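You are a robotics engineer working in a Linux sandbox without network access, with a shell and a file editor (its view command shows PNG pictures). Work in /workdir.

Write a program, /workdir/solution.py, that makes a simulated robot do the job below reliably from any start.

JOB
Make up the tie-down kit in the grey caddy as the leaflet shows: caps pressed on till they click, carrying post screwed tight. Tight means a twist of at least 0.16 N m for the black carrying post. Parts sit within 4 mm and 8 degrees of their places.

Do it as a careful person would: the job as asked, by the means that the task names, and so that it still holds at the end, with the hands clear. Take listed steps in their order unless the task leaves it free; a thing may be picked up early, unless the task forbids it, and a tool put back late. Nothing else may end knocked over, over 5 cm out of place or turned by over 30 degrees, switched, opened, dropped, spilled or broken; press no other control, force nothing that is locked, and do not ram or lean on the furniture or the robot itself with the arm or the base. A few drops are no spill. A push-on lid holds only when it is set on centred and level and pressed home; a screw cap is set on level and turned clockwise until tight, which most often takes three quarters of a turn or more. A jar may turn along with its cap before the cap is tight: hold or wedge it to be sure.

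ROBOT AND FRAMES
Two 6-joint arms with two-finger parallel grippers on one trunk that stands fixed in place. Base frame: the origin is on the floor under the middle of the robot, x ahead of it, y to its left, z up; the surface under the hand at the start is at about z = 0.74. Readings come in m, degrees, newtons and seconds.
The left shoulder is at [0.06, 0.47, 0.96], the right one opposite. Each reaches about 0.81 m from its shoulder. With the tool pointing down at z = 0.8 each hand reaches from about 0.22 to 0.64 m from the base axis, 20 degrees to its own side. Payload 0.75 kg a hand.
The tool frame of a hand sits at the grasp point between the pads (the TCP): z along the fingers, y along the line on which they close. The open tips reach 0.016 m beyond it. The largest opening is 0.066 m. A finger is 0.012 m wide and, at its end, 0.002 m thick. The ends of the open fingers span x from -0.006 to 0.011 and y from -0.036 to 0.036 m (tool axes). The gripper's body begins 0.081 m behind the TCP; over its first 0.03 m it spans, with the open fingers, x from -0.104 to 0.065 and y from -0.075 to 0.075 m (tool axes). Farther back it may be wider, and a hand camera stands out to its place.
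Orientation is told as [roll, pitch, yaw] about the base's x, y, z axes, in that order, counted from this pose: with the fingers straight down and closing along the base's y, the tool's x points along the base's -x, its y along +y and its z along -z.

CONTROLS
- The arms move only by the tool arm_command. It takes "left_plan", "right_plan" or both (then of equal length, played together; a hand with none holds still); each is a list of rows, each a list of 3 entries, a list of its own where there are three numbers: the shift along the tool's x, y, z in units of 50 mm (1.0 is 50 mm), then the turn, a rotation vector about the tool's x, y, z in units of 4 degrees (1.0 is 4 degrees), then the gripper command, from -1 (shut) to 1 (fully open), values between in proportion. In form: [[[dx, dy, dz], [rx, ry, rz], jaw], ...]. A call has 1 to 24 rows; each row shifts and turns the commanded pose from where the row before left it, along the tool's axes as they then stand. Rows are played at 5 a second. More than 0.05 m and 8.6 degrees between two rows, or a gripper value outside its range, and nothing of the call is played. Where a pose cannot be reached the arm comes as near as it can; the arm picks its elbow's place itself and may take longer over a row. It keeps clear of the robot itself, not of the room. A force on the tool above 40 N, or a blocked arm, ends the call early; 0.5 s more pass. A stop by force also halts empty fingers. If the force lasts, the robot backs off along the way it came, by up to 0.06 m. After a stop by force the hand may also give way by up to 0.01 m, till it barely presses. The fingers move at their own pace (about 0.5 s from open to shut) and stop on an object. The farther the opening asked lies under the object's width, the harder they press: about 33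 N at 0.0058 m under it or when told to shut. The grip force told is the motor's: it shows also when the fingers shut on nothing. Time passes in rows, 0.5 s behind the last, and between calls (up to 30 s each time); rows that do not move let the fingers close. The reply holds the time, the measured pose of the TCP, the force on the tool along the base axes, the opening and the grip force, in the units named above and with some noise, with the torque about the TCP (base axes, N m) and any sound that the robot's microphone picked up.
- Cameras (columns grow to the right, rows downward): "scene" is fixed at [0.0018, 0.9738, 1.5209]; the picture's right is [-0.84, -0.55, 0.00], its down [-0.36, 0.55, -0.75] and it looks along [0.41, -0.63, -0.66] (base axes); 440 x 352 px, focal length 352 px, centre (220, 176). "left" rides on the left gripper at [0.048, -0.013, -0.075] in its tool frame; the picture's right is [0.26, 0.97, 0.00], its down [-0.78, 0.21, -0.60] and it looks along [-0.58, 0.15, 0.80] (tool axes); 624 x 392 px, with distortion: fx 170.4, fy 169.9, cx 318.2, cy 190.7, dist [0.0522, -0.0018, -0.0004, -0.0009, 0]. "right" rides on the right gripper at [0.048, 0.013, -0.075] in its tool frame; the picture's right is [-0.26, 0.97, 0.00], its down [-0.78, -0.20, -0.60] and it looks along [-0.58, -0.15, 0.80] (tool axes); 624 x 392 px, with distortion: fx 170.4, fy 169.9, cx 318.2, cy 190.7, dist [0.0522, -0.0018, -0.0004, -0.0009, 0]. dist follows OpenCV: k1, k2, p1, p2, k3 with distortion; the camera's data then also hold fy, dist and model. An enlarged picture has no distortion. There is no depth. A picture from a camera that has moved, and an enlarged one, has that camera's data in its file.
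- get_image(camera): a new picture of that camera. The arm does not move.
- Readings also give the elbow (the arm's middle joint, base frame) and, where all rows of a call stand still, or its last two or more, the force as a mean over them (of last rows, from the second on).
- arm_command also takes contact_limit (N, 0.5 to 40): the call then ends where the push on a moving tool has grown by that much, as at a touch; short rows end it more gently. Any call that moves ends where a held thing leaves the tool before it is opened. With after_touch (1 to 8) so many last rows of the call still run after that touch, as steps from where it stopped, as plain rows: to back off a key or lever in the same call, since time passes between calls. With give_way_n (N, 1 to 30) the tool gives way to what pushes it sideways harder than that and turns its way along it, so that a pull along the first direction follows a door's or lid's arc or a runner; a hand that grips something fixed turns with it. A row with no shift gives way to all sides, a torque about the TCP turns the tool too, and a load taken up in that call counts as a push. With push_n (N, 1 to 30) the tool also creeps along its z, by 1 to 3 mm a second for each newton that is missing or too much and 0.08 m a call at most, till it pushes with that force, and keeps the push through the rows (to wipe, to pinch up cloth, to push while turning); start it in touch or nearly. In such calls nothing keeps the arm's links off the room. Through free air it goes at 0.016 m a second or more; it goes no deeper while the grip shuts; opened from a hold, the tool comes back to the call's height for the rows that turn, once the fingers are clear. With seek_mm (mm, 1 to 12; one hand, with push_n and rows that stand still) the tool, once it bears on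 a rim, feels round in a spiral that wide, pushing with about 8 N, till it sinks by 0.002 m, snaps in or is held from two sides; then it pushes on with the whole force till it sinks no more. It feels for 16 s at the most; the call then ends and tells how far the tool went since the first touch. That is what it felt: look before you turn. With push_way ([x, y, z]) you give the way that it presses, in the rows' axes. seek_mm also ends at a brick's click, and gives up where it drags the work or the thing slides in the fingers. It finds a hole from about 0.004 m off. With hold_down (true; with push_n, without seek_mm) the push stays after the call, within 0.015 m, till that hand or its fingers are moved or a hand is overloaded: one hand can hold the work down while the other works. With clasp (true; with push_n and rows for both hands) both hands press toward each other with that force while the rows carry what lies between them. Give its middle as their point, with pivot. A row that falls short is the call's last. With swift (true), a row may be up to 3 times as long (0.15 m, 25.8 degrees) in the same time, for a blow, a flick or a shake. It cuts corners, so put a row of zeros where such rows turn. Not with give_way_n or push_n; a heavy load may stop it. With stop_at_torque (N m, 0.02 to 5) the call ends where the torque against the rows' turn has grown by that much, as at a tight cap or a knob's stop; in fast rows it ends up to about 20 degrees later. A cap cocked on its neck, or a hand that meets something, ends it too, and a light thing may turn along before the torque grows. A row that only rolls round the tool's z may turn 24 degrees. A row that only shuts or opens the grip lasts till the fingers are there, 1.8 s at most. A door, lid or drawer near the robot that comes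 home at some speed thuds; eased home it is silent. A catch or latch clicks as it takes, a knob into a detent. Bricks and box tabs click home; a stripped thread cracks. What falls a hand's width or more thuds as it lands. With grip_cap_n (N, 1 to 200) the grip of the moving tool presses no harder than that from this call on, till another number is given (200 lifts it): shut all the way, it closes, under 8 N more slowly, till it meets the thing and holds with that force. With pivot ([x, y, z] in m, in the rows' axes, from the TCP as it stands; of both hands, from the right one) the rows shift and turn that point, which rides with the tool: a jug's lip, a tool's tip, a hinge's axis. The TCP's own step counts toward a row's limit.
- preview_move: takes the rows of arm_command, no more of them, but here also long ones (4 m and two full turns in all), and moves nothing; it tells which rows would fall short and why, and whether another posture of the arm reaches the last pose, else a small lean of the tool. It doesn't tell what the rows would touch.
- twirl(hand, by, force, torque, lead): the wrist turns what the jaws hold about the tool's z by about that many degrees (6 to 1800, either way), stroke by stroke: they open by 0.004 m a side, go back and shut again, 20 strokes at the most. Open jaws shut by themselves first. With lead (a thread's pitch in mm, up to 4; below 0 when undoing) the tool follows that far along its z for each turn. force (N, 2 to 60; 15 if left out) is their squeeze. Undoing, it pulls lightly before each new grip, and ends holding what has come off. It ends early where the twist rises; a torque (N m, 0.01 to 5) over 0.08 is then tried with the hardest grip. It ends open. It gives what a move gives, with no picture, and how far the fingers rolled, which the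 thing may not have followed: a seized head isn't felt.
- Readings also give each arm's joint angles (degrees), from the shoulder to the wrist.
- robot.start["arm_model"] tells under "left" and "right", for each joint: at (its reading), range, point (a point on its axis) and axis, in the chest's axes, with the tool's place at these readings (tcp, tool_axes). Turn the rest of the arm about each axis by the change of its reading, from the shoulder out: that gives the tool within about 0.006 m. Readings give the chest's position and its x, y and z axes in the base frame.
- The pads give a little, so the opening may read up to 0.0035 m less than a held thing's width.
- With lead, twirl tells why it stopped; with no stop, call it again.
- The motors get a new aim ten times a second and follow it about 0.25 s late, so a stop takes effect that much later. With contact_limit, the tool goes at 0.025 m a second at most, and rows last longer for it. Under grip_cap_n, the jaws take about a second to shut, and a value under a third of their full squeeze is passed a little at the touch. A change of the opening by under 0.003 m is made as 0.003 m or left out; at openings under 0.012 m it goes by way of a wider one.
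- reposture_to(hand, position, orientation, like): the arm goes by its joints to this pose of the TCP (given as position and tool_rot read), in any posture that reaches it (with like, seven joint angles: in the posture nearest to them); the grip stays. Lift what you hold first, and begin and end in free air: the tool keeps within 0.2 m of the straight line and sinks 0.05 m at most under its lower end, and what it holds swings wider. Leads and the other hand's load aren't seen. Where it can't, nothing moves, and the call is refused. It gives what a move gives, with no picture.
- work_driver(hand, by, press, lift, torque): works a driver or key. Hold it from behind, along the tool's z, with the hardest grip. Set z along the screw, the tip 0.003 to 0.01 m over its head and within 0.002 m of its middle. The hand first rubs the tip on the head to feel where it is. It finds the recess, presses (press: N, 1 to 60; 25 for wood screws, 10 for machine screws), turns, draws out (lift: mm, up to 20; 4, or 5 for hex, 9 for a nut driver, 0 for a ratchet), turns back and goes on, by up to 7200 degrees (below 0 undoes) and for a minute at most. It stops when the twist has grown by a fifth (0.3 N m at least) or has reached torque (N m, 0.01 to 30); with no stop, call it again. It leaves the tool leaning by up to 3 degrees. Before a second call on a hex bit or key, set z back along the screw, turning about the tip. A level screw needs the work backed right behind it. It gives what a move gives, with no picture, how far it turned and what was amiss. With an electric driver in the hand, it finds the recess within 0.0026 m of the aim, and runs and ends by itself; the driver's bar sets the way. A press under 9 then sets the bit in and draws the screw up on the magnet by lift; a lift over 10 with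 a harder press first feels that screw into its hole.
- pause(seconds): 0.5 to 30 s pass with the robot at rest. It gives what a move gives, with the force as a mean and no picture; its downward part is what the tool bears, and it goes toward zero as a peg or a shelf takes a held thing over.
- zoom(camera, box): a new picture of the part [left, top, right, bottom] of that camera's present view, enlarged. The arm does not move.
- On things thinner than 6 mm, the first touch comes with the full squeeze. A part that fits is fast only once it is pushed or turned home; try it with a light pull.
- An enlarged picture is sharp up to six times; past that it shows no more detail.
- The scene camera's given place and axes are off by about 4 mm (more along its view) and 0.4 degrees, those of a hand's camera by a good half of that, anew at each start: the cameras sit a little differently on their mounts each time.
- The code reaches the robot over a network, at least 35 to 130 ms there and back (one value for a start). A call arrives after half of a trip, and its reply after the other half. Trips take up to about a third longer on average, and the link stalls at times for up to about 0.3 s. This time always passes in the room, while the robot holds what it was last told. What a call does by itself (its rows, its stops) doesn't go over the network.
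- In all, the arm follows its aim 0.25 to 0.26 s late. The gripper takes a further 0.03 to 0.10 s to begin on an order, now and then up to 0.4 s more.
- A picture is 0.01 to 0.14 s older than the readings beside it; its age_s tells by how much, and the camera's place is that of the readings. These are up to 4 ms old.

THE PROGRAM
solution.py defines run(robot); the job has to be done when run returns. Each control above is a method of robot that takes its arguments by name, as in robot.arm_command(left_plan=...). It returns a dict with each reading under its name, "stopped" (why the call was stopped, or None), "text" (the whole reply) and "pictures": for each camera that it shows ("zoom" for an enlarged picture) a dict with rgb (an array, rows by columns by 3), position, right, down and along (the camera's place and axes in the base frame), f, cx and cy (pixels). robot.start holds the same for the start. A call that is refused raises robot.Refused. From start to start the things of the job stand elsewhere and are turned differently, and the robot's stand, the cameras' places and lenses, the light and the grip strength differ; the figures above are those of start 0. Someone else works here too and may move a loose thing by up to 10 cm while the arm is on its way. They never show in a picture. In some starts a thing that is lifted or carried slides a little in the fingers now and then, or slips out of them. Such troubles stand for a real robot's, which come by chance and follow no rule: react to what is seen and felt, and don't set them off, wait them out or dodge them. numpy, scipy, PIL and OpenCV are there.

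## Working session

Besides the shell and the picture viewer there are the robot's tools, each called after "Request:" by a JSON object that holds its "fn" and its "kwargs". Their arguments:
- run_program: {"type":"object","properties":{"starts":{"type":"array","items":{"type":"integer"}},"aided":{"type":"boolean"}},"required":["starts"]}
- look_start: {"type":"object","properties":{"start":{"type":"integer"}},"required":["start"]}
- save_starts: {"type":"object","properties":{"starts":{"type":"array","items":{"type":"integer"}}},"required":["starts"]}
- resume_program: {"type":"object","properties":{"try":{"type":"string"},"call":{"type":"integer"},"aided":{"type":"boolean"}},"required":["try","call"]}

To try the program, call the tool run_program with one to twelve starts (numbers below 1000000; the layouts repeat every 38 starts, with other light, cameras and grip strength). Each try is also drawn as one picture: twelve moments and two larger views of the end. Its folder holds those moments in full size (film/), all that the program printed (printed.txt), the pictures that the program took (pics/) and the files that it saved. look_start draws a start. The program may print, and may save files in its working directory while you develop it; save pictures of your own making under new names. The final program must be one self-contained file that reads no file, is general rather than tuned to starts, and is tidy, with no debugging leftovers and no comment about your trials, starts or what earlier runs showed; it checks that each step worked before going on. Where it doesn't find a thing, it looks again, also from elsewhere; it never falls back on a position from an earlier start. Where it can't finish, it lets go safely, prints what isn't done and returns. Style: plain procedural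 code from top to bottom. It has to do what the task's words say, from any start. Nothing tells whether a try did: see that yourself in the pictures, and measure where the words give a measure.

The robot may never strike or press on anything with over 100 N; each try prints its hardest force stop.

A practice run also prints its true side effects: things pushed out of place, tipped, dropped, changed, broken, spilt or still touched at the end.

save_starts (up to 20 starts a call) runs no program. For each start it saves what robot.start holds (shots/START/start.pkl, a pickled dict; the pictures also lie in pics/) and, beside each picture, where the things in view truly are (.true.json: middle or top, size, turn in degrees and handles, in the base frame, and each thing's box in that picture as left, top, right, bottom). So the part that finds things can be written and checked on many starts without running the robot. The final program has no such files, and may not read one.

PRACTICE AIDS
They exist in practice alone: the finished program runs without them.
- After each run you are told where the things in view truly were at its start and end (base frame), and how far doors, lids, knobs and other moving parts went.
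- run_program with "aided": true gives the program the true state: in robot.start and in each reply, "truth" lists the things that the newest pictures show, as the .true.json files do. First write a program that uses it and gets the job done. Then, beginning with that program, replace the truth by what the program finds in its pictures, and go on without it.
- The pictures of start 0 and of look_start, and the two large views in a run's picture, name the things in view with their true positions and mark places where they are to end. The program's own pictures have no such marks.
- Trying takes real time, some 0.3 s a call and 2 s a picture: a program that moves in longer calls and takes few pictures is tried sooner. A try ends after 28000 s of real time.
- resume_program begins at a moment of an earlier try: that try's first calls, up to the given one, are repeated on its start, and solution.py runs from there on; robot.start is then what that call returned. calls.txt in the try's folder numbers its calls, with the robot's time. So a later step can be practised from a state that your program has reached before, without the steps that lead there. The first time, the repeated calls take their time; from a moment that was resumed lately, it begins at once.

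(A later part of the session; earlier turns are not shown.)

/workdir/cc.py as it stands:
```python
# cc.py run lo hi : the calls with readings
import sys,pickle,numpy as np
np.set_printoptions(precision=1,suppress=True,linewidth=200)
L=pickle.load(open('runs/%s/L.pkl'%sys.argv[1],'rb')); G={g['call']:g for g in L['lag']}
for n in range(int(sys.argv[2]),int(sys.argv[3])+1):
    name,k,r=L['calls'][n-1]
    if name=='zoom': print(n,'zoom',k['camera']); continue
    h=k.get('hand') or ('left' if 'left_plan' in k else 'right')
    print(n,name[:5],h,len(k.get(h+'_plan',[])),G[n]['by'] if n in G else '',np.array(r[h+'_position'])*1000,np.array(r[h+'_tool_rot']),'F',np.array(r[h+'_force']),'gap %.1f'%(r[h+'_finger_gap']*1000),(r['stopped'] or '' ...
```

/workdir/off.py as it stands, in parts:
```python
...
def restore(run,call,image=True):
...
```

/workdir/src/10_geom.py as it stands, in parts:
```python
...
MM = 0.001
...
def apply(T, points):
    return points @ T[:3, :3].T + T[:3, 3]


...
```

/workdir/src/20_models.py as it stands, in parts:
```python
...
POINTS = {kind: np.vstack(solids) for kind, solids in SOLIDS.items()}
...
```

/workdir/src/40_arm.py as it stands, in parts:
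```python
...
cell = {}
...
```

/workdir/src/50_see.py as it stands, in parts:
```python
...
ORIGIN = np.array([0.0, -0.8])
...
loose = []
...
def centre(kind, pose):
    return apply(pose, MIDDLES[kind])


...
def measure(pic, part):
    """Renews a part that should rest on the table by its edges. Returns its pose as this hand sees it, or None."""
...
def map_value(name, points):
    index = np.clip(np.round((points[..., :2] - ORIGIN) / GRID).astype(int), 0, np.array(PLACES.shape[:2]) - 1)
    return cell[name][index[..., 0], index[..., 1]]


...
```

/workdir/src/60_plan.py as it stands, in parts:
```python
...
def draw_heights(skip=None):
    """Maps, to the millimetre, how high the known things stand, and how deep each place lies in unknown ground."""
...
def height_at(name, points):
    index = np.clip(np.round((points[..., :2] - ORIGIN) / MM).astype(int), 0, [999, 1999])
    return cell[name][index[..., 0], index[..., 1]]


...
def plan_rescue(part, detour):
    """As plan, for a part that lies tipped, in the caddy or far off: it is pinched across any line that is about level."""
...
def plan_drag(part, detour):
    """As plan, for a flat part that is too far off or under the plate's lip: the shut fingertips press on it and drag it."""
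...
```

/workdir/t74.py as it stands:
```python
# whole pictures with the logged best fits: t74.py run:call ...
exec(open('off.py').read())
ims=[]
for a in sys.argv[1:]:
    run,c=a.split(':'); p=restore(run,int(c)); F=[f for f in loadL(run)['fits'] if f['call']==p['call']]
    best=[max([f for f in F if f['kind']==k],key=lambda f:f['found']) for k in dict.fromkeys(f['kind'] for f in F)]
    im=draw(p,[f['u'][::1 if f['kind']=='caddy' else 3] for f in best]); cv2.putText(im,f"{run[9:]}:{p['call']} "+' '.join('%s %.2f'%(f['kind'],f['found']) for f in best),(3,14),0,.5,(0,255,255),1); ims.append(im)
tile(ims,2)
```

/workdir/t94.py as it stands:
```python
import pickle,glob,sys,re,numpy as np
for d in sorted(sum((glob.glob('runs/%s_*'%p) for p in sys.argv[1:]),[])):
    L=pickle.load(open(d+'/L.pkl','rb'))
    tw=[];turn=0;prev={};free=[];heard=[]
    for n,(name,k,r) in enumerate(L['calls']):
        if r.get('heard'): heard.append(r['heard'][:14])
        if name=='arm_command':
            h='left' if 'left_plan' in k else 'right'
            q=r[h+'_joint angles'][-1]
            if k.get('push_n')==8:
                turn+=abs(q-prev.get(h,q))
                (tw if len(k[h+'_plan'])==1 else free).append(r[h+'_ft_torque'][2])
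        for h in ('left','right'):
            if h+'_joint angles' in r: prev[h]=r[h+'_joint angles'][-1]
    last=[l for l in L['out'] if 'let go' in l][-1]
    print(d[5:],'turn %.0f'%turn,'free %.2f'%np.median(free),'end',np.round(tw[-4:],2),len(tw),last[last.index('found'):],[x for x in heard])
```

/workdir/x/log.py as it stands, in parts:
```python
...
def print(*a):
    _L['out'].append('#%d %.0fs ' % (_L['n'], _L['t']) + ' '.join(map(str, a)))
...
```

Request:
{"fn": "run_program", "kwargs": {"starts": [252,254,255,256,257,258,259,260,261,262], "aided": true}}

```text
start 252: the program ran to its end; ended at 1441 s after 872 calls; force stops 0; side effects: none; picture: runs/041_start252/film.png
truly, at the start (base frame, m): grey strap caddy middle [0.485, 0.142, 0.775], turned 86.0 degrees; black corner guard middle [0.393, 0.687, 0.762], turned 115.0 degrees; blue strap coil middle [0.323, 0.49, 0.752], turned -100.0 degrees; red strap hook middle [0.449, -0.093, 0.744], turned -100.0 degrees; cam buckle middle [0.321, -0.029, 0.747], turned -21.0 degrees; black corner guard middle [0.411, 0.433, 0.762], turned 98.0 degrees; red strap hook middle [0.29, -0.371, 0.744], turned 164.0 degrees; cam buckle middle [0.329, -0.146, 0.747], turned 147.0 degrees; black corner guard middle [0.604, 0.399, 0.762], turned 173.0 degrees; yellow strap coil middle [0.28, 0.342, 0.752], turned 13.0 degrees; red strap hook middle [0.549, -0.111, 0.744], turned 146.0 degrees; cam buckle middle [0.524, -0.2, 0.747], turned 159.0 degrees; black corner guard middle [0.315, 0.145, 0.762], turned 168.0 degrees; yellow strap coil middle [0.505, 0.366, 0.752], turned -70.0 degrees; red strap hook middle [0.58, -0.285, 0.744], turned -14.0 degrees; cam buckle middle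 [0.431, -0.274, 0.747], turned 83.0 degrees
truly, at the end (base frame, m): grey strap caddy middle [0.48, 0.159, 0.775], turned 86.0 degrees; black corner guard middle [0.397, 0.031, 0.77], turned -4.0 degrees; blue strap coil middle [0.486, 0.253, 0.76], turned -136.0 degrees; red strap hook middle [0.421, 0.217, 0.752], turned 86.0 degrees; cam buckle middle [0.537, 0.078, 0.755], turned 86.0 degrees; black corner guard middle [0.563, 0.287, 0.77], turned 176.0 degrees; blue strap coil middle [0.473, 0.065, 0.76], turned -167.0 degrees; red strap hook middle [0.414, 0.108, 0.76], turned 85.0 degrees; cam buckle middle [0.541, 0.129, 0.755], turned 86.0 degrees; black corner guard middle [0.544, 0.02, 0.77], turned 86.0 degrees; yellow strap coil middle [0.486, 0.254, 0.785], turned 24.0 degrees; red strap hook middle [0.422, 0.217, 0.76], turned 86.0 degrees; cam buckle middle [0.548, 0.232, 0.755], turned 86.0 degrees; black corner guard middle [0.415, 0.297, 0.77], turned -94.0 degrees; yellow strap coil middle [0.473, 0.064, 0.785], turned -104.0 degrees; red strap hook middle [0.414, 0.108, 0.752], turned 86.0 degrees
seated 19 real s 2086 #872 1441s The kit is made up.

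start 254: the program ran to its end; ended at 1311 s after 795 calls; force stops 0; side effects: none; picture: runs/041_start254/film.png
truly, at the start (base frame, m): grey strap caddy middle [0.377, 0.186, 0.775], turned 92.0 degrees; black corner guard middle [0.526, 0.684, 0.762], turned -5.0 degrees; blue strap coil middle [0.575, 0.382, 0.752], turned -81.0 degrees; red strap hook middle [0.57, 0.22, 0.744], turned 72.0 degrees; cam buckle middle [0.466, -0.023, 0.747], turned 92.0 degrees; black corner guard middle [0.451, 0.588, 0.762], turned -92.0 degrees; blue strap coil middle [0.623, 0.524, 0.752], turned 58.0 degrees; red strap hook middle [0.439, -0.148, 0.744], turned -99.0 degrees; cam buckle middle [0.247, -0.051, 0.747], turned 47.0 degrees; black corner guard middle [0.529, 0.492, 0.762], turned 165.0 degrees; yellow strap coil middle [0.344, 0.739, 0.752], turned -7.0 degrees; red strap hook middle [0.381, -0.319, 0.744], turned -163.0 degrees; cam buckle middle [0.362, -0.098, 0.747], turned 83.0 degrees; black corner guard middle [0.279, 0.586, 0.762], turned -30.0 degrees; yellow strap coil middle [0.367, 0.528, 0.752], turned -94.0 degrees; red strap hook middle [0.587, 0.066, 0.744], turned 49.0 degrees
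truly, at the end (base frame, m): grey strap caddy middle [0.38, 0.182, 0.775], turned 93.0 degrees; black corner guard middle [0.311, 0.045, 0.77], turned 2.0 degrees; blue strap coil middle [0.376, 0.277, 0.76], turned -109.0 degrees; red strap hook middle [0.321, 0.125, 0.752], turned 93.0 degrees; cam buckle middle [0.44, 0.212, 0.755], turned 93.0 degrees; black corner guard middle [0.46, 0.052, 0.77], turned 93.0 degrees; blue strap coil middle [0.384, 0.087, 0.76], turned 4.0 degrees; red strap hook middle [0.316, 0.233, 0.752], turned 92.0 degrees; cam buckle middle [0.443, 0.16, 0.755], turned 93.0 degrees; black corner guard middle [0.3, 0.313, 0.77], turned -87.0 degrees; yellow strap coil middle [0.376, 0.277, 0.785], turned -82.0 degrees; red strap hook middle [0.32, 0.124, 0.76], turned 93.0 degrees; cam buckle middle [0.438, 0.264, 0.755], turned 92.0 degrees; black corner guard middle [0.447, 0.32, 0.77], turned -177.0 degrees; yellow strap coil middle [0.385, 0.088, 0.785], turned -148.0 degrees; red strap hook middle [0.316, 0.233, 0.76], turned 93.0 degrees
seated 19 real s 2002 #795 1311s The kit is made up.

start 255: the program ran to its end; ended at 1514 s after 896 calls; force stops 0; side effects: none; picture: runs/041_start255/film.png
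truly, at the start (base frame, m): grey strap caddy middle [0.412, 0.098, 0.775], turned -89.0 degrees; black corner guard middle [0.218, 0.603, 0.762], turned 154.0 degrees; blue strap coil middle [0.315, 0.59, 0.752], turned 142.0 degrees; red strap hook middle [0.428, -0.137, 0.744], turned -84.0 degrees; cam buckle middle [0.358, -0.125, 0.747], turned 83.0 degrees; black corner guard middle [0.363, 0.436, 0.762], turned -19.0 degrees; blue strap coil middle [0.492, 0.359, 0.752], turned -2.0 degrees; red strap hook middle [0.434, -0.256, 0.744], turned -80.0 degrees; cam buckle middle [0.551, -0.387, 0.747], turned 110.0 degrees; black corner guard middle [0.431, 0.468, 0.762], turned -171.0 degrees; yellow strap coil middle [0.354, 0.348, 0.752], turned -124.0 degrees; red strap hook middle [0.526, -0.18, 0.744], turned -86.0 degrees; cam buckle middle [0.218, -0.087, 0.747], turned -164.0 degrees; black corner guard middle [0.263, 0.37, 0.762], turned -61.0 degrees; yellow strap coil middle [0.245, 0.256, 0.752], turned 37.0 degrees; red strap hook middle [0.531, -0.292, 0.744], turned 15.0 degrees
truly, at the end (base frame, m): grey strap caddy middle [0.414, 0.092, 0.775], turned -91.0 degrees; black corner guard middle [0.337, -0.04, 0.77], turned -1.0 degrees; blue strap coil middle [0.415, 0.187, 0.76], turned 77.0 degrees; red strap hook middle [0.477, 0.146, 0.76], turned -91.0 degrees; cam buckle middle [0.354, 0.172, 0.755], turned -92.0 degrees; black corner guard middle [0.342, 0.227, 0.77], turned -91.0 degrees; blue strap coil middle [0.413, -0.004, 0.76], turned -46.0 degrees; red strap hook middle [0.477, 0.145, 0.752], turned -91.0 degrees; cam buckle middle [0.352, 0.067, 0.755], turned -91.0 degrees; black corner guard middle [0.49, 0.225,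 0.77], turned 179.0 degrees; yellow strap coil middle [0.415, 0.187, 0.785], turned -141.0 degrees; red strap hook middle [0.475, 0.038, 0.752], turned -91.0 degrees; cam buckle middle [0.35, 0.014, 0.755], turned -91.0 degrees; black corner guard middle [0.485, -0.043, 0.77], turned 89.0 degrees; yellow strap coil middle [0.412, -0.004, 0.785], turned 96.0 degrees; red strap hook middle [0.476, 0.038, 0.76], turned -91.0 degrees
seated 19 real s 2166 #896 1514s The kit is made up.

start 256: the program ran to its end; ended at 1808 s after 1140 calls; force stops 0; side effects: none; picture: runs/041_start256/film.png
truly, at the start (base frame, m): grey strap caddy middle [0.453, 0.257, 0.775], turned -91.0 degrees; black corner guard middle [0.401, 0.529, 0.762], turned 25.0 degrees; blue strap coil middle [0.526, 0.758, 0.752], turned -9.0 degrees; red strap hook middle [0.434, -0.016, 0.744], turned -72.0 degrees; cam buckle middle [0.292, -0.071, 0.747], turned -79.0 degrees; black corner guard middle [0.318, 0.57, 0.762], turned -107.0 degrees; blue strap coil middle [0.517, 0.669, 0.752], turned 178.0 degrees; red strap hook middle [0.425, -0.242, 0.744], turned 37.0 degrees; cam buckle middle [0.277, -0.177, 0.747], turned -148.0 degrees; black corner guard middle [0.568, 0.555, 0.762], turned 153.0 degrees; yellow strap coil middle [0.411, 0.648, 0.752], turned -34.0 degrees; red strap hook middle [0.596, 0.047, 0.744], turned 90.0 degrees; cam buckle middle [0.417, -0.127, 0.747], turned -56.0 degrees; black corner guard middle [0.251, 0.303, 0.762], turned -86.0 degrees; yellow strap coil middle [0.694, 0.519, 0.752], turned -120.0 degrees; red strap hook middle [0.552, -0.062, 0.744], turned 175.0 degrees
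truly, at the end (base frame, m): grey strap caddy middle [0.458, 0.24, 0.775], turned -95.0 degrees; black corner guard middle [0.372, 0.113, 0.77], turned -5.0 degrees; blue strap coil middle [0.45, 0.145, 0.76], turned -108.0 degrees; red strap hook middle [0.525, 0.289, 0.752], turned -94.0 degrees; cam buckle middle [0.404, 0.323, 0.755], turned -95.0 degrees; black corner guard middle [0.395, 0.379, 0.77], turned -95.0 degrees; blue strap coil middle [0.466, 0.334, 0.76], turned 128.0 degrees; red strap hook middle [0.515, 0.181, 0.752], turned -95.0 degrees; cam buckle middle [0.399, 0.27, 0.755], turned -95.0 degrees; black corner guard middle [0.52, 0.1, 0.77], turned 85.0 degrees; yellow strap coil middle [0.466, 0.334, 0.785], turned -86.0 degrees; red strap hook middle [0.524, 0.289, 0.76], turned -95.0 degrees; cam buckle middle [0.394, 0.219, 0.755], turned -95.0 degrees; black corner guard middle [0.542, 0.367, 0.77], turned 175.0 degrees; yellow strap coil middle [0.45, 0.144, 0.785], turned -168.0 degrees; red strap hook middle [0.515, 0.182, 0.76], turned -95.0 degrees
seated 19 real s 2767 #1140 1808s The kit is made up.

start 257: the program ran to its end; ended at 1450 s after 859 calls; force stops 0; side effects: none; picture: runs/041_start257/film.png
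truly, at the start (base frame, m): grey strap caddy middle [0.525, 0.274, 0.775], turned -89.0 degrees; black corner guard middle [0.358, 0.727, 0.762], turned 78.0 degrees; blue strap coil middle [0.48, 0.798, 0.752], turned -169.0 degrees; red strap hook middle [0.47, 0.025, 0.744], turned -40.0 degrees; cam buckle middle [0.324, 0.01, 0.747], turned 147.0 degrees; black corner guard middle [0.383, 0.615, 0.762], turned -137.0 degrees; blue strap coil middle [0.434, 0.535, 0.752], turned 88.0 degrees; red strap hook middle [0.626, -0.187, 0.744], turned 27.0 degrees; cam buckle middle [0.341, 0.34, 0.747], turned 39.0 degrees; black corner guard middle [0.639, 0.494, 0.762], turned 91.0 degrees; yellow strap coil middle [0.528, 0.675, 0.752], turned -115.0 degrees; red strap hook middle [0.584, 0.041, 0.744], turned -84.0 degrees; cam buckle middle [0.317, -0.106, 0.747], turned 142.0 degrees; black corner guard middle [0.789, 0.599, 0.762], turned 24.0 degrees; yellow strap coil middle [0.607, 0.669, 0.752], turned -89.0 degrees; red strap hook middle [0.591, -0.083, 0.744], turned 159.0 degrees
truly, at the end (base frame, m): grey strap caddy middle [0.527, 0.27, 0.775], turned -88.0 degrees; black corner guard middle [0.605, 0.138, 0.77], turned 92.0 degrees; blue strap coil middle [0.529, 0.176, 0.76], turned 120.0 degrees; red strap hook middle [0.587, 0.328, 0.752], turned -89.0 degrees; cam buckle middle [0.462, 0.347, 0.755], turned -88.0 degrees; black corner guard middle [0.598, 0.406, 0.77], turned -178.0 degrees; blue strap coil middle [0.524, 0.366, 0.76], turned 74.0 degrees; red strap hook middle [0.589, 0.219, 0.752], turned -88.0 degrees; cam buckle middle [0.463, 0.294, 0.755], turned -88.0 degrees; black corner guard middle [0.449, 0.402, 0.77],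 turned -88.0 degrees; yellow strap coil middle [0.524, 0.366, 0.785], turned -145.0 degrees; red strap hook middle [0.59, 0.219, 0.76], turned -89.0 degrees; cam buckle middle [0.466, 0.243, 0.755], turned -88.0 degrees; black corner guard middle [0.457, 0.134, 0.77], turned 2.0 degrees; yellow strap coil middle [0.53, 0.176, 0.785], turned -133.0 degrees; red strap hook middle [0.588, 0.326, 0.76], turned -88.0 degrees
seated 19 real s 2185 #859 1450s The kit is made up.

start 258: the program ran to its end; ended at 1625 s after 988 calls; force stops 0; side effects: none; picture: runs/041_start258/film.png
truly, at the start (base frame, m): grey strap caddy middle [0.472, 0.235, 0.775], turned -93.0 degrees; black corner guard middle [0.257, 0.71, 0.762], turned 48.0 degrees; blue strap coil middle [0.527, 0.57, 0.752], turned -96.0 degrees; red strap hook middle [0.461, -0.007, 0.744], turned -71.0 degrees; cam buckle middle [0.249, -0.025, 0.747], turned -4.0 degrees; black corner guard middle [0.38, 0.504, 0.762], turned -24.0 degrees; blue strap coil middle [0.446, 0.768, 0.752], turned 65.0 degrees; red strap hook middle [0.46, -0.131, 0.744], turned -100.0 degrees; cam buckle middle [0.358, -0.05, 0.747], turned 124.0 degrees; black corner guard middle [0.322, 0.592, 0.762], turned -24.0 degrees; yellow strap coil middle [0.526, 0.464, 0.752], turned 52.0 degrees; red strap hook middle [0.591, -0.002, 0.744], turned -106.0 degrees; cam buckle middle [0.383, -0.137, 0.747], turned -33.0 degrees; black corner guard middle [0.255, 0.314, 0.762], turned -108.0 degrees; yellow strap coil middle [0.65, 0.611, 0.752], turned 179.0 degrees; red strap hook middle [0.567, -0.18, 0.744], turned -66.0 degrees
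truly, at the end (base frame, m): grey strap caddy middle [0.476, 0.234, 0.775], turned -94.0 degrees; black corner guard middle [0.41, 0.373, 0.77], turned -94.0 degrees; blue strap coil middle [0.469, 0.139, 0.76], turned -144.0 degrees; red strap hook middle [0.541, 0.285, 0.752], turned -94.0 degrees; cam buckle middle [0.41, 0.159, 0.755], turned -94.0 degrees; black corner guard middle [0.558, 0.363, 0.77], turned 176.0 degrees; blue strap coil middle [0.482, 0.329, 0.76], turned 20.0 degrees; red strap hook middle [0.534, 0.178, 0.752], turned -94.0 degrees; cam buckle middle [0.418, 0.316, 0.755], turned -94.0 degrees; black corner guard middle [0.393, 0.104, 0.77], turned -4.0 degrees; yellow strap coil middle [0.481, 0.329, 0.785], turned 35.0 degrees; red strap hook middle [0.534, 0.177, 0.76], turned -94.0 degrees; cam buckle middle [0.416, 0.264, 0.755], turned -94.0 degrees; black corner guard middle [0.541, 0.096, 0.77], turned 86.0 degrees; yellow strap coil middle [0.47, 0.138, 0.785], turned 131.0 degrees; red strap hook middle [0.542, 0.285, 0.76], turned -93.0 degrees
seated 19 real s 2406 #988 1625s The kit is made up.

start 259: the program ran to its end; ended at 3222 s after 1894 calls; force stops 0; side effects: none; picture: runs/041_start259/film.png
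truly, at the start (base frame, m): grey strap caddy middle [0.41, 0.15, 0.775], turned -90.0 degrees; black corner guard middle [0.237, 0.244, 0.762], turned 51.0 degrees; red strap hook middle [0.433, -0.174, 0.744], turned 84.0 degrees; cam buckle middle [0.451, -0.07, 0.747], turned 176.0 degrees; blue strap coil middle [0.422, 0.55, 0.752], turned 72.0 degrees; red strap hook middle [0.465, -0.377, 0.744], turned -104.0 degrees; cam buckle middle [0.239, -0.254, 0.747], turned -136.0 degrees; black corner guard middle [0.449, 0.465, 0.762], turned -1.0 degrees; red strap hook middle [0.538, -0.13, 0.744], turned -143.0 degrees; cam buckle middle [0.35, -0.194, 0.747], turned 79.0 degrees; black corner guard middle [0.326, 0.549, 0.762], turned -160.0 degrees; yellow strap coil middle [0.322, 0.689, 0.752], turned -75.0 degrees; red strap hook middle [0.554, -0.311, 0.744], turned -69.0 degrees; cam buckle middle [0.359, -0.084, 0.747], turned 172.0 degrees; orange spindle cap middle [0.396, 0.379, 0.748], turned -171.0 degrees; orange spindle cap middle [0.47, 0.375, 0.748], turned -104.0 degrees
truly, at the end (base frame, m): 
seated 7 real s 3182 , yellow, yellow, cap, cap, guard, guard, guard, guard, post

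start 260: the program ran to its end; ended at 1382 s after 867 calls; force stops 0; side effects: none; picture: runs/041_start260/film.png
truly, at the start (base frame, m): grey strap caddy middle [0.429, 0.245, 0.775], turned -90.0 degrees; black corner guard middle [0.291, 0.582, 0.762], turned 68.0 degrees; blue strap coil middle [0.375, 0.79, 0.752], turned 38.0 degrees; red strap hook middle [0.488, 0.014, 0.744], turned -81.0 degrees; cam buckle middle [0.36, -0.125, 0.747], turned 172.0 degrees; black corner guard middle [0.397, 0.697, 0.762], turned -17.0 degrees; blue strap coil middle [0.587, 0.324, 0.752], turned -26.0 degrees; red strap hook middle [0.444, -0.239, 0.744], turned 79.0 degrees; cam buckle middle [0.258, 0.126, 0.747], turned 54.0 degrees; black corner guard middle [0.62, 0.578, 0.762], turned -89.0 degrees; yellow strap coil middle [0.305, 0.507, 0.752], turned -93.0 degrees; red strap hook middle [0.58, 0.046, 0.744], turned -83.0 degrees; cam buckle middle [0.446, -0.14, 0.747], turned 121.0 degrees; black corner guard middle [0.469, 0.56, 0.762], turned -171.0 degrees; yellow strap coil middle [0.548, 0.69, 0.752], turned -171.0 degrees; red strap hook middle [0.552, -0.238, 0.744], turned -41.0 degrees
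truly, at the end (base frame, m): grey strap caddy middle [0.431, 0.245, 0.775], turned -90.0 degrees; black corner guard middle [0.356, 0.111, 0.77], turned 0.0 degrees; blue strap coil middle [0.431, 0.34, 0.76], turned -18.0 degrees; red strap hook middle [0.494, 0.299, 0.752], turned -90.0 degrees; cam buckle middle [0.369, 0.167, 0.755], turned -90.0 degrees; black corner guard middle [0.505, 0.38, 0.77], turned 180.0 degrees; blue strap coil middle [0.432, 0.151, 0.76], turned -53.0 degrees; red strap hook middle [0.494, 0.192, 0.752], turned -90.0 degrees; cam buckle middle [0.368, 0.271, 0.755], turned -91.0 degrees; black corner guard middle [0.358, 0.38, 0.77], turned -90.0 degrees; yellow strap coil middle [0.43, 0.151, 0.785], turned -151.0 degrees; red strap hook middle [0.493, 0.191, 0.76], turned -90.0 degrees; cam buckle middle [0.369, 0.219, 0.755], turned -90.0 degrees; black corner guard middle [0.505, 0.111, 0.77], turned 90.0 degrees; yellow strap coil middle [0.431, 0.341, 0.785], turned 145.0 degrees; red strap hook middle [0.493, 0.299, 0.76], turned -90.0 degrees
seated 19 real s 2146 #867 1382s The kit is made up.

start 261: the program ran to its end; ended at 1473 s after 899 calls; force stops 0; side effects: none; picture: runs/041_start261/film.png
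truly, at the start (base frame, m): grey strap caddy middle [0.54, 0.299, 0.775], turned -92.0 degrees; black corner guard middle [0.399, 0.632, 0.762], turned 94.0 degrees; blue strap coil middle [0.499, 0.668, 0.752], turned -50.0 degrees; red strap hook middle [0.582, 0.061, 0.744], turned -3.0 degrees; cam buckle middle [0.432, 0.058, 0.747], turned -168.0 degrees; black corner guard middle [0.609, 0.557, 0.762], turned -110.0 degrees; blue strap coil middle [0.305, 0.503, 0.752], turned -131.0 degrees; red strap hook middle [0.448, -0.085, 0.744], turned -75.0 degrees; cam buckle middle [0.521, -0.216, 0.747], turned -165.0 degrees; black corner guard middle [0.624, 0.677, 0.762], turned -26.0 degrees; yellow strap coil middle [0.583, 0.847, 0.752], turned 141.0 degrees; red strap hook middle [0.56, -0.055, 0.744], turned -146.0 degrees; cam buckle middle [0.37, -0.099, 0.747], turned -88.0 degrees; black corner guard middle [0.387, 0.439, 0.762], turned 78.0 degrees; yellow strap coil middle [0.727, 0.585, 0.752], turned -124.0 degrees; red strap hook middle [0.63, -0.21, 0.744], turned -148.0 degrees
truly, at the end (base frame, m): grey strap caddy middle [0.543, 0.296, 0.775], turned -92.0 degrees; black corner guard middle [0.612, 0.16, 0.77], turned 88.0 degrees; blue strap coil middle [0.539, 0.201, 0.76], turned -109.0 degrees; red strap hook middle [0.606, 0.348, 0.752], turned -93.0 degrees; cam buckle middle [0.481, 0.323, 0.755], turned -91.0 degrees; black corner guard middle [0.474, 0.433, 0.77], turned -92.0 degrees; blue strap coil middle [0.546, 0.39, 0.76], turned -147.0 degrees; red strap hook middle [0.602, 0.241, 0.752], turned -92.0 degrees; cam buckle middle [0.477, 0.22, 0.755], turned -92.0 degrees; black corner guard middle [0.621, 0.428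, 0.77], turned 178.0 degrees; yellow strap coil middle [0.547, 0.391, 0.785], turned 98.0 degrees; red strap hook middle [0.603, 0.24, 0.76], turned -91.0 degrees; cam buckle middle [0.479, 0.272, 0.755], turned -92.0 degrees; black corner guard middle [0.463, 0.164, 0.77], turned -2.0 degrees; yellow strap coil middle [0.54, 0.201, 0.785], turned -141.0 degrees; red strap hook middle [0.607, 0.348, 0.76], turned -92.0 degrees
seated 19 real s 2201 #899 1473s The kit is made up.

start 262: the program ran to its end; ended at 1411 s after 871 calls; force stops 0; side effects: none; picture: runs/041_start262/film.png
truly, at the start (base frame, m): grey strap caddy middle [0.481, 0.224, 0.775], turned -92.0 degrees; black corner guard middle [0.381, 0.568, 0.762], turned 79.0 degrees; blue strap coil middle [0.309, 0.765, 0.752], turned 51.0 degrees; red strap hook middle [0.428, -0.017, 0.744], turned -4.0 degrees; cam buckle middle [0.271, -0.213, 0.747], turned 19.0 degrees; black corner guard middle [0.433, 0.472, 0.762], turned -4.0 degrees; blue strap coil middle [0.315, 0.391, 0.752], turned 20.0 degrees; red strap hook middle [0.399, -0.139, 0.744], turned -79.0 degrees; cam buckle middle [0.609, -0.126, 0.747], turned 8.0 degrees; black corner guard middle [0.297, 0.477, 0.762], turned -36.0 degrees; yellow strap coil middle [0.55, 0.469, 0.752], turned -68.0 degrees; red strap hook middle [0.546, -0.04, 0.744], turned -155.0 degrees; cam buckle middle [0.346, -0.249, 0.747], turned 163.0 degrees; black corner guard middle [0.429, 0.641, 0.762], turned 81.0 degrees; yellow strap coil middle [0.554, 0.694, 0.752], turned 73.0 degrees; red strap hook middle [0.501, -0.268, 0.744], turned 139.0 degrees
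truly, at the end (base frame, m): grey strap caddy middle [0.487, 0.221, 0.775], turned -93.0 degrees; black corner guard middle [0.419, 0.359, 0.77], turned -93.0 degrees; blue strap coil middle [0.481, 0.126, 0.76], turned -39.0 degrees; red strap hook middle [0.551, 0.274, 0.752], turned -93.0 degrees; cam buckle middle [0.423, 0.199, 0.755], turned -93.0 degrees; black corner guard middle [0.567, 0.352, 0.77], turned 177.0 degrees; blue strap coil middle [0.491, 0.316, 0.76], turned 17.0 degrees; red strap hook middle [0.546, 0.166, 0.752], turned -93.0 degrees; cam buckle middle [0.42, 0.147, 0.755], turned -92.0 degrees; black corner guard middle [0.406, 0.091, 0.77], turned -3.0 degrees; yellow strap coil middle [0.491, 0.316, 0.785], turned -86.0 degrees; red strap hook middle [0.546, 0.166, 0.76], turned -93.0 degrees; cam buckle middle [0.426, 0.251, 0.755], turned -94.0 degrees; black corner guard middle [0.555, 0.084, 0.77], turned 87.0 degrees; yellow strap coil middle [0.481, 0.127, 0.785], turned 9.0 degrees; red strap hook middle [0.551, 0.273, 0.76], turned -93.0 degrees
seated 19 real s 2113 #871 1411s The kit is made up.
```

```bash
cd /workdir && (ulimit -v 3000000; python3 vf.py 041 | head -1; python3 t94.py 041 | cut -c1-120); grep -n "" runs/041_start259/out.txt | sed -n '30,125p' | cut -c1-150
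```

```text
041_start252 15 worst 1.2 mm 1 deg | 041_start254 15 worst 1.8 mm 1 deg | 041_start255 15 worst 1.5 mm 1 deg | 041_start256 15 worst 1.6 mm 1 deg | 041_start257 15 worst 2.0 mm 1 deg | 041_start258 15 worst 1.9 mm 0 deg | 041_start260 15 worst 1.6 mm 1 deg | 041_start261 15 worst 2.1 mm 1 deg | 041_start262 15 worst 1.8 mm 1 deg | 
041_start252 turn 1455 free 0.06 end [0.31 0.67] 2 found 0.86 0.6 mm aside, 1.2 mm above, 0.1 degrees ['snap', 'snap']
041_start254 turn 1443 free 0.04 end [-0.04  0.34  0.69] 3 found 0.83 0.9 mm aside, 0.0 mm above, 0.1 degrees ['snap', '
041_start255 turn 1444 free 0.06 end [0.3  0.3  0.29 0.56] 13 found 0.84 0.5 mm aside, 0.7 mm above, 0.0 degrees ['snap'
041_start256 turn 1436 free 0.05 end [0.3  0.3  0.4  0.64] 17 found 0.86 0.9 mm aside, 0.1 mm above, 0.3 degrees ['snap'
041_start257 turn 1443 free 0.05 end [0.36 0.36 0.34 0.46] 11 found 0.86 0.5 mm aside, 1.0 mm above, 0.3 degrees ['snap'
041_start258 turn 1433 free 0.04 end [0.36 0.36 0.36 0.61] 11 found 0.83 0.7 mm aside, 0.8 mm above, 0.1 degrees ['snap'
041_start259 turn 0 free nan end [] 0 found 0.89 0.9 mm aside, 0.7 mm above, 1.9 degrees []
041_start260 turn 1442 free 0.05 end [0.39 0.36 0.41 0.44] 14 found 0.88 0.9 mm aside, 1.1 mm above, 0.1 degrees ['snap'
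041_start261 turn 1438 free 0.06 end [0.33 0.32 0.32 0.48] 14 found 0.85 0.5 mm aside, 1.6 mm above, 0.3 degrees ['snap'
041_start262 turn 1427 free 0.05 end [0.32 0.29 0.26 0.44] 14 found 0.81 0.9 mm aside, 1.6 mm above, 0.3 degrees ['snap'
30:#284 466s   plan buckle [236.   0. 747.]  cost 0.2 left w34 tilt 10 stop None
31:#290 480s   plan buckle [238.2  -1.7 747. ]  cost 0.2 left w34 tilt 10 stop None
32:#305 498s buckle: 0.5 mm aside, 0.7 mm above, 0.5 degrees off its seat
33:#309 503s    let go: found 0.97 1.3 mm aside, -1.4 mm above, 0.7 degrees
34:#309 503s   plan hook [ 461.9 -377.6  743.9]  cost 3.1 right w8 tilt 10 stop [236.   0.]
35:#315 526s   plan hook [ 462.  -378.3  744. ]  cost 3.1 right w8 tilt 10 stop [236.   0.]
36:#330 552s   plan hook [236.2   0.1 744. ]  cost 0.3 left w8 tilt 10 stop None
37:#338 567s   plan hook [237.   -0.2 744. ]  cost 0.3 left w8 tilt 10 stop None
38:#353 586s hook: 0.5 mm aside, 1.3 mm above, 0.7 degrees off its seat
39:#357 591s    let go: found 0.92 0.3 mm aside, 1.3 mm above, 1.4 degrees
40:#357 591s   plan hook [ 430.4 -175.2  743.9]  cost 3.1 right w8 tilt 1 stop [236.   0.]
41:#363 613s   plan hook [ 429.3 -174.5  744. ]  cost 3.1 right w8 tilt 1 stop [236.   0.]
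42:#378 638s   plan hook [236.2   0.1 744. ]  cost 0.4 left w8 tilt 10 stop None
43:#386 653s   plan hook [235.5  -0.6 744. ]  cost 0.4 left w8 tilt 10 stop None
44:#399 672s hook: 0.6 mm aside, 2.1 mm above, 0.5 degrees off its seat
45:#403 676s    let go: found 0.90 0.9 mm aside, 1.2 mm above, 1.3 degrees
46:#403 676s   plan hook [ 536.  -130.   743.9]  cost 4.1 right w8 tilt 20 stop [236.   0.]
47:#410 700s   plan hook [ 534.9 -130.9  744. ]  cost 4.1 right w8 tilt 20 stop [236.   0.]
48:#425 727s   plan hook [235.8  -0.2 744. ]  cost 0.5 left w8 tilt 10 stop None
49:#431 740s   plan hook [237.1  -0.1 744. ]  cost 0.5 left w8 tilt 10 stop None
50:#446 761s hook: 1.0 mm aside, 0.8 mm above, 0.9 degrees off its seat
51:#450 766s    let go: found 0.89 0.9 mm aside, 0.7 mm above, 1.9 degrees
52:#450 766s   plan hook [ 552.3 -311.8  743.9]  cost 7.7 right w44 tilt 35 stop [256. -84.]
53:#458 788s   plan hook [ 551.5 -311.5  744. ]  cost 7.0 right w44 tilt 28 stop [236.   0.]
54:#464 800s    ! arm_command {'stopped in row 9 (right hand)': 'the held thing left the tool; the commanded pose is now the measured one'} 
55:#465 801s the right arm was stopped in row 9 (right hand): the held thing left the tool; the commanded pose is now the measured one
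56:#480 818s   stray? hook 0.75 [ 596.2 -389.4  743.9] lean 179 out []
57:#480 818s   stray? hook 0.76 [ 595.2 -390.   743.9] lean 179 out []
58:#480 818s   plan hook [ 595.7 -389.9  743.9]  cost 10.5 right w8 tilt 35 stop [236.   0.]
59:#484 854s no way to take the hook to its place
60:#499 874s   stray? hook 0.83 [ 596.5 -389.6  743.9] lean 179 out []
61:#499 874s   plan hook [ 596.  -390.2  743.9]  cost 10.5 right w8 tilt 35 stop [236.   0.]
62:#503 901s no way to take the hook to its place
63:#518 921s   stray? hook 0.83 [ 596.1 -389.5  743.9] lean 179 out []
64:#518 921s   plan hook [ 595.9 -389.5  743.9]  cost 10.4 right w8 tilt 35 stop [236.   0.]
65:#523 953s no way to take the hook to its place
66:#539 977s   stray? hook 0.82 [ 596.5 -389.4  743.9] lean 179 out []
67:#624 1094s survey [405.1 148.9 -89.7] blue(417,551|0.77) blue(704,454|0.68) cap(465,375|0.84) cap(391,377|0.81) guard(530,544|0.79) guard(232,243|0
68:#624 1094s    left [ 1.4  1.6  2.9  1.2 -0.1  0.6 -3.4  1.5 -0.4 -1.6 -0.1  0.6  0.2  0.2 -0. ] [ 3.9 -1.8 -0.8]
69:#624 1094s    right [-1.4 -1.6 -0.8  0.2 -0.1 -0.  -0.3  0.3  1.1  0.1 -0.1  1.2  0.  -0.1  0. ] [ 0.6  2.2 -1.7]
70:#624 1094s   stray? hook 0.83 [ 596.5 -390.1  743.9] lean 179 out []
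71:#624 1094s   plan hook [ 596.5 -390.1  744. ]  cost 16.5 right w32 tilt 35 stop [ 468.  -308.1]
72:#631 1138s no way to take the hook to its place
73:#646 1159s   stray? hook 0.82 [ 596.1 -389.1  743.9] lean 179 out []
74:#731 1277s survey [405.2 148.9 -89.7] blue(417,550|0.76) blue(704,455|0.69) cap(464,375|0.84) cap(391,377|0.80) guard(527,543|0.81) guard(229,241|0
75:#731 1277s    left [ 1.4  1.7  2.9  1.2 -0.2  0.6 -3.4  1.5 -0.4 -1.6 -0.1  0.7  0.2  0.2 -0. ] [ 3.9 -1.8 -0.8]
76:#731 1277s    right [-1.4 -1.7 -0.7  0.3 -0.  -0.1 -0.3  0.3  1.1  0.1 -0.2  1.3  0.  -0.1  0. ] [ 0.6  2.2 -1.7]
77:#731 1277s   stray? hook 0.83 [ 595.9 -389.   743.9] lean 179 out []
78:#731 1277s   plan hook [ 595.9 -389.   744. ]  cost 16.3 right w32 tilt 35 stop [ 468.  -308.1]
79:#738 1321s no way to take the hook to its place
80:#753 1342s   stray? hook 0.72 [ 594.7 -388.6  752.9] lean 150 out []
81:#838 1459s survey [405.2 148.9 -89.7] blue(417,550|0.77) blue(705,455|0.69) cap(464,374|0.83) cap(391,377|0.80) guard(529,544|0.79) guard(230,241|0
82:#838 1459s    left [ 1.4  1.8  3.1  1.2 -0.2  0.6 -3.4  1.5 -0.4 -1.7 -0.1  0.8  0.2  0.1 -0. ] [ 3.9 -1.8 -0.8]
83:#838 1459s    right [-1.4 -1.7 -0.8  0.3 -0.  -0.1 -0.3  0.3  1.1  0.1 -0.2  1.5  0.  -0.1  0. ] [ 0.6  2.2 -1.7]
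84:#838 1459s   stray? hook 0.66 [ 599.9 -389.1  762.7] lean 90 out []
85:#838 1459s no way to take the hook to its place
86:#854 1506s   stray? hook 0.62 [ 597.5 -370.1  763. ] lean 135 out []
87:#941 1625s survey [405.1 149.  -89.7] blue(417,550|0.76) blue(706,454|0.69) cap(465,375|0.84) cap(391,377|0.80) guard(528,542|0.81) guard(231,244|0
88:#941 1625s    left [ 1.4  1.9  3.2  1.2 -0.1  0.6 -3.4  1.5 -0.5 -1.6 -0.1  0.8  0.2  0.1 -0. ] [ 3.9 -1.8 -0.8]
89:#941 1625s    right [-1.4 -1.8 -0.7  0.3 -0.  -0.2 -0.3  0.4  1.1  0.2 -0.3  1.5  0.  -0.1  0. ] [ 0.6  2.2 -1.7]
90:#941 1625s   stray? hook 0.66 [ 600.9 -389.   762.7] lean 90 out []
91:#941 1625s no way to take the hook to its place
92:#957 1673s   stray? hook 0.62 [ 598.  -370.6  763. ] lean 135 out []
93:#1044 1792s survey [405.1 148.9 -89.7] blue(417,551|0.77) blue(705,452|0.68) cap(465,374|0.83) cap(391,377|0.80) guard(529,544|0.80) guard(228,241|
94:#1044 1792s    left [ 1.4  1.9  3.2  1.2 -0.1  0.7 -3.4  1.5 -0.5 -1.6 -0.1  0.8  0.2  0.1 -0. ] [ 3.9 -1.8 -0.8]
95:#1044 1792s    right [-1.4 -1.9 -0.8  0.3 -0.  -0.2 -0.3  0.4  1.1  0.2 -0.3  1.6  0.  -0.1  0. ] [ 0.6  2.2 -1.7]
96:#1044 1792s   stray? hook 0.83 [ 595.7 -389.2  743.9] lean 179 out []
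97:#1044 1792s   plan hook [ 595.7 -389.2  744. ]  cost 16.3 right w32 tilt 35 stop [ 468.  -308.1]
98:#1051 1836s no way to take the hook to its place
99:#1066 1857s   stray? hook 0.71 [ 594.9 -388.3  752.9] lean 150 out []
100:#1151 1974s survey [405.1 148.9 -89.7] blue(417,550|0.77) blue(704,454|0.69) cap(464,375|0.83) cap(391,377|0.80) guard(528,544|0.81) guard(228,241
101:#1151 1974s    left [ 1.4  2.   3.2  1.2 -0.1  0.7 -3.4  1.5 -0.5 -1.6 -0.1  0.7  0.2  0.1 -0. ] [ 3.9 -1.8 -0.8]
102:#1151 1974s    right [-1.4 -1.9 -0.8  0.3 -0.  -0.2 -0.3  0.4  1.1  0.2 -0.3  1.7  0.  -0.1  0. ] [ 0.6  2.2 -1.7]
103:#1151 1974s   stray? hook 0.65 [ 595.9 -388.6  752.9] lean 150 out []
104:#1151 1974s no way to take the hook to its place
105:#1167 2022s   stray? hook 0.60 [ 608.5 -387.5  763. ] lean 135 out []
106:#1254 2141s survey [405.  149.1 -89.7] blue(416,550|0.76) blue(706,454|0.68) cap(464,375|0.83) cap(391,377|0.81) guard(529,544|0.83) guard(228,241
107:#1254 2141s    left [ 1.4  2.   3.3  1.2 -0.1  0.7 -3.4  1.5 -0.5 -1.6 -0.1  0.8  0.2  0.1 -0. ] [ 3.9 -1.8 -0.8]
108:#1254 2141s    right [-1.4 -2.  -0.8  0.3 -0.  -0.2 -0.3  0.4  1.1  0.2 -0.3  1.8  0.  -0.1  0. ] [ 0.6  2.2 -1.7]
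109:#1254 2141s   stray? hook 0.83 [ 596.6 -389.3  743.9] lean 179 out []
110:#1254 2141s   plan hook [ 596.6 -389.3  744. ]  cost 16.6 right w32 tilt 35 stop [ 468.  -308.1]
111:#1261 2185s no way to take the hook to its place
112:#1276 2206s   stray? hook 0.72 [ 595.  -388.6  752.9] lean 150 out []
113:#1361 2322s survey [405.  149.  -89.7] blue(417,550|0.76) blue(705,453|0.68) cap(465,375|0.83) cap(391,377|0.81) guard(528,543|0.81) guard(231,241
114:#1361 2322s    left [ 1.4  2.   3.3  1.2 -0.1  0.7 -3.4  1.5 -0.5 -1.6 -0.1  0.8  0.2  0.1 -0. ] [ 3.9 -1.8 -0.8]
115:#1361 2322s    right [-1.4 -2.  -0.9  0.3 -0.  -0.2 -0.3  0.4  1.1  0.2 -0.3  1.8  0.  -0.1  0. ] [ 0.6  2.2 -1.7]
116:#1361 2322s   stray? hook 0.61 [ 605.5 -386.4  752.9] lean 150 out []
117:#1361 2322s no way to take the hook to its place
118:#1377 2370s   stray? hook 0.63 [ 610.7 -388.8  763. ] lean 135 out []
119:#1464 2490s survey [405.1 149.1 -89.7] blue(417,550|0.76) blue(705,454|0.69) cap(466,374|0.84) cap(391,377|0.81) guard(528,543|0.81) guard(229,241
120:#1464 2490s    left [ 1.4  2.   3.3  1.2 -0.1  0.7 -3.4  1.5 -0.5 -1.6 -0.1  0.8  0.2  0.1 -0. ] [ 3.9 -1.8 -0.8]
121:#1464 2490s    right [-1.4 -2.  -0.9  0.3 -0.  -0.3 -0.3  0.5  1.1  0.2 -0.3  1.9  0.  -0.1  0. ] [ 0.6  2.2 -1.7]
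122:#1464 2490s   stray? hook 0.54 [ 612.  -393.2  768.5] lean 90 out []
123:#1464 2490s no way to take the hook to its place
124:#1480 2538s   stray? hook 0.58 [ 597.2 -389.4  743.9] lean 179 out []
125:#1567 2657s survey [405.1 149.1 -89.7] blue(417,550|0.77) blue(704,454|0.68) cap(465,375|0.83) cap(391,377|0.80) guard(527,544|0.80) guard(230,241
numpy/_core/fromnumeric.py:3860: RuntimeWarning: Mean of empty slice.
  return _methods._mean(a, axis=axis, dtype=dtype,
numpy/_core/_methods.py:144: RuntimeWarning: invalid value encountered in scalar divide
  ret = ret.dtype.type(ret / rcount)
```

```bash
cd /workdir && python3 cc.py 041_start259 458 484 | cut -c1-130 | grep -v repos | head -14; rm -f v/a.png; (ulimit -v 3000000; timeout 550 python3 t74.py 041_start259:458 041_start259:472 041_start259:484 041_start259:631)
```

```text
458 zoom right
459 arm_c right 3 grip [ 557.2 -328.2  776.8] [  0.1  28.1 129.2] F [-4.7 -2.4  2.3] gap 56.6  [ 0.1 -0.1  0.2 -0.4 -0.1  0.6]
460 arm_c right 3 align [ 557.3 -328.4  767.2] [  0.3  27.6 129.3] F [-4.8 -2.   1.4] gap 56.6  [-0.1 -0.  -0.1  0.3  0.  -0.2]
461 arm_c right 4 lower [ 557.7 -328.   757.6] [  0.1  27.6 129.3] F [-4.1 -1.6  2.4] gap 56.6  [-0.1 -0.1 -0.1  0.3 -0.1 -0.2]
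462 arm_c right 3 grip [ 558.5 -327.6  757.4] [  0.   27.7 129.4] F [-4.7 -2.9  2.8] gap 41.9  [ 0.   0.1 -0.1 -0.2 -0.1  0. ]
463 arm_c right 3 take [ 555.8 -327.5  771.3] [  0.4  27.4 129.4] F [ 6.1  2.8 -4.4] gap 41.9  [-0.   0.   0.1  0.5 -0.1 -0.2]
464 arm_c right 24  [ 554.2 -325.4  884.6] [  0.   27.4 128.8] F [0.7 1.6 0.5] gap 0.0 stopped in row 9 (right hand): the held  
467 arm_c right 2 recover [ 553.  -325.9  878.8] [  0.7  27.1 129. ] F [0.5 0.  2.4] gap 8.0  [-0.   0.   0.1  0.1 -0.   0.1]
468 arm_c right 3 recover [ 553.8 -325.4  898.9] [  0.6  27.  129. ] F [-0.9 -0.4 -3.1] gap 8.0  [-0.   0.1 -0.2  0.1  0.  -0.1]
469 arm_c right 17 look_near [ 511.8 -321.1  922.2] [-4.7 -4.5 64.4] F [6.8 3.2 0.4] gap 65.9  [ 0.1 -0.1  0.  -0.2  0.1  0. ]
471 arm_c right 1 look_near [ 511.8 -321.1  922.3] [-4.7 -4.5 64.4] F [6.2 2.3 0.4] gap 65.9  [-0. -0. -0.  0.  0. -0.]
472 zoom right
473 arm_c right 5 look_near [ 449.3 -397.   921.5] [-4.4 -4.6 56.6] F [ 5.3  1.1 -0.2] gap 65.9  [ 0.   0.2 -0.1  0.1  0.  -0.2]
475 arm_c right 1 look_near [ 449.4 -398.8  922.4] [-4.5 -4.7 56.5] F [5.  0.7 0. ] gap 65.9  [-0. -0.  0.  0. -0. -0.]
```

View /workdir/v/a.png

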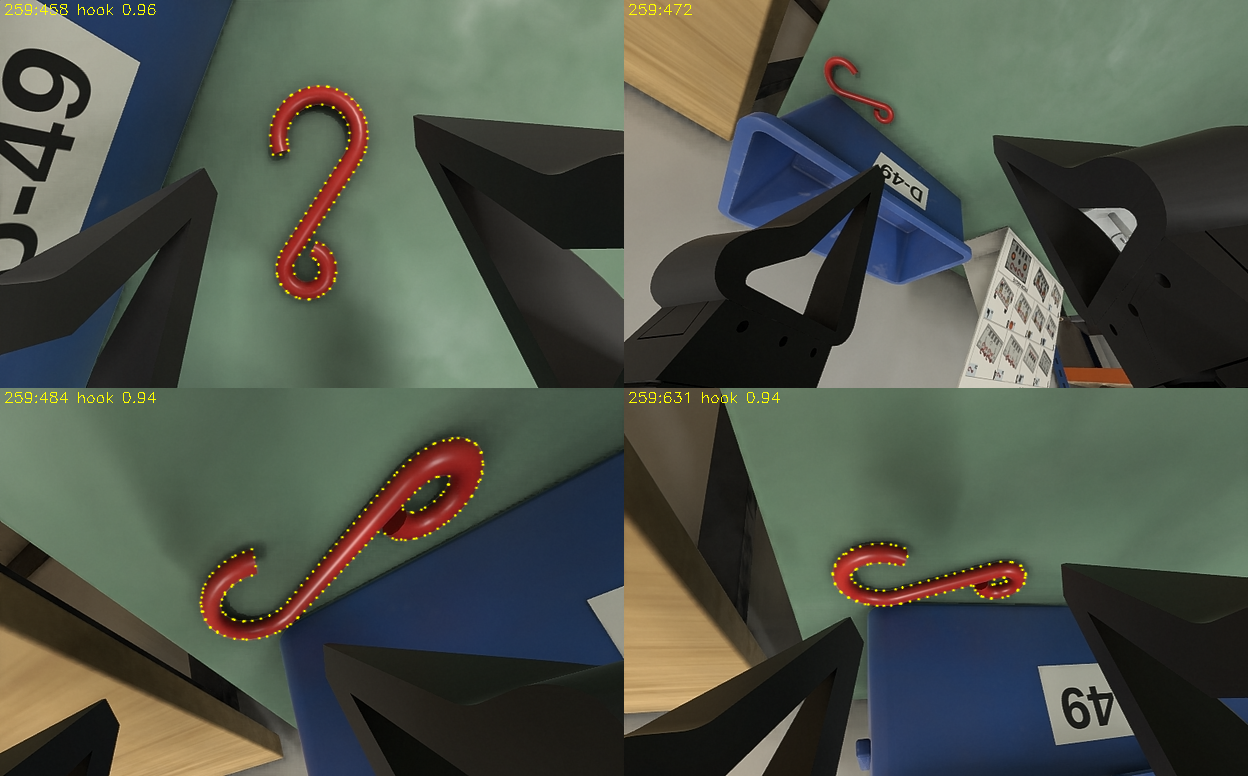

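```bash
cd /workdir && cat > t99.py <<'E'
exec(open('off.py').read())
np.set_printoptions(precision=1,suppress=True,linewidth=200)
pic=restore('041_start259',484); part=pic['P']['part']; print(part['stray'],part['pose'][2,2])
loose[:]=[p for p in loose if p['kind']!='hook']+[part]
print(measure(pic,part) is not None, part['stray'], centre('hook',part['pose'])/MM)
draw_heights(skip=part)
X=apply(part['pose'],POINTS['hook']); print('share under bin map',(height_at('heights',X)>0.1).mean(), 'unknown',map_value('unknown',X).max())
print('rescue',plan_rescue(part,0)[0])
r=plan_drag(part,0); print('drag',r[0],r[1],centre('hook',r[3])/MM,(part['pose']@r[2]['pose'])[:3,2:]/MM)
im=np.dstack([cell['bare']*90,cell['table']*60+cell['bare']*60,cell['bin']*0]).astype(np.uint8); im=np.kron(im,np.ones((4,4,1),np.uint8)); im[cell['heights']>0.1]=(200,90,60)
for x in X: im[tuple(np.round((x[:2]-ORIGIN)/MM).astype(int))]=(0,0,255)
cv2.imwrite('v/a.png',cv2.resize(im[450:850,250:700],None,fx=1.5,fy=1.5))
E
rm -f v/a.png; (ulimit -v 3000000; timeout 550 python3 t99.py)
```

```text
False 1.0
True True [ 597.5 -390.8  743.1]
share under bin map 0.7212643678160919 unknown 0.018594401
rescue 100.0
drag 108.0 left [ 546.7 -369.8  743.1] [[ 866.   595.6]
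 [  -0.  -352.6]
 [-500.   755.6]]
```

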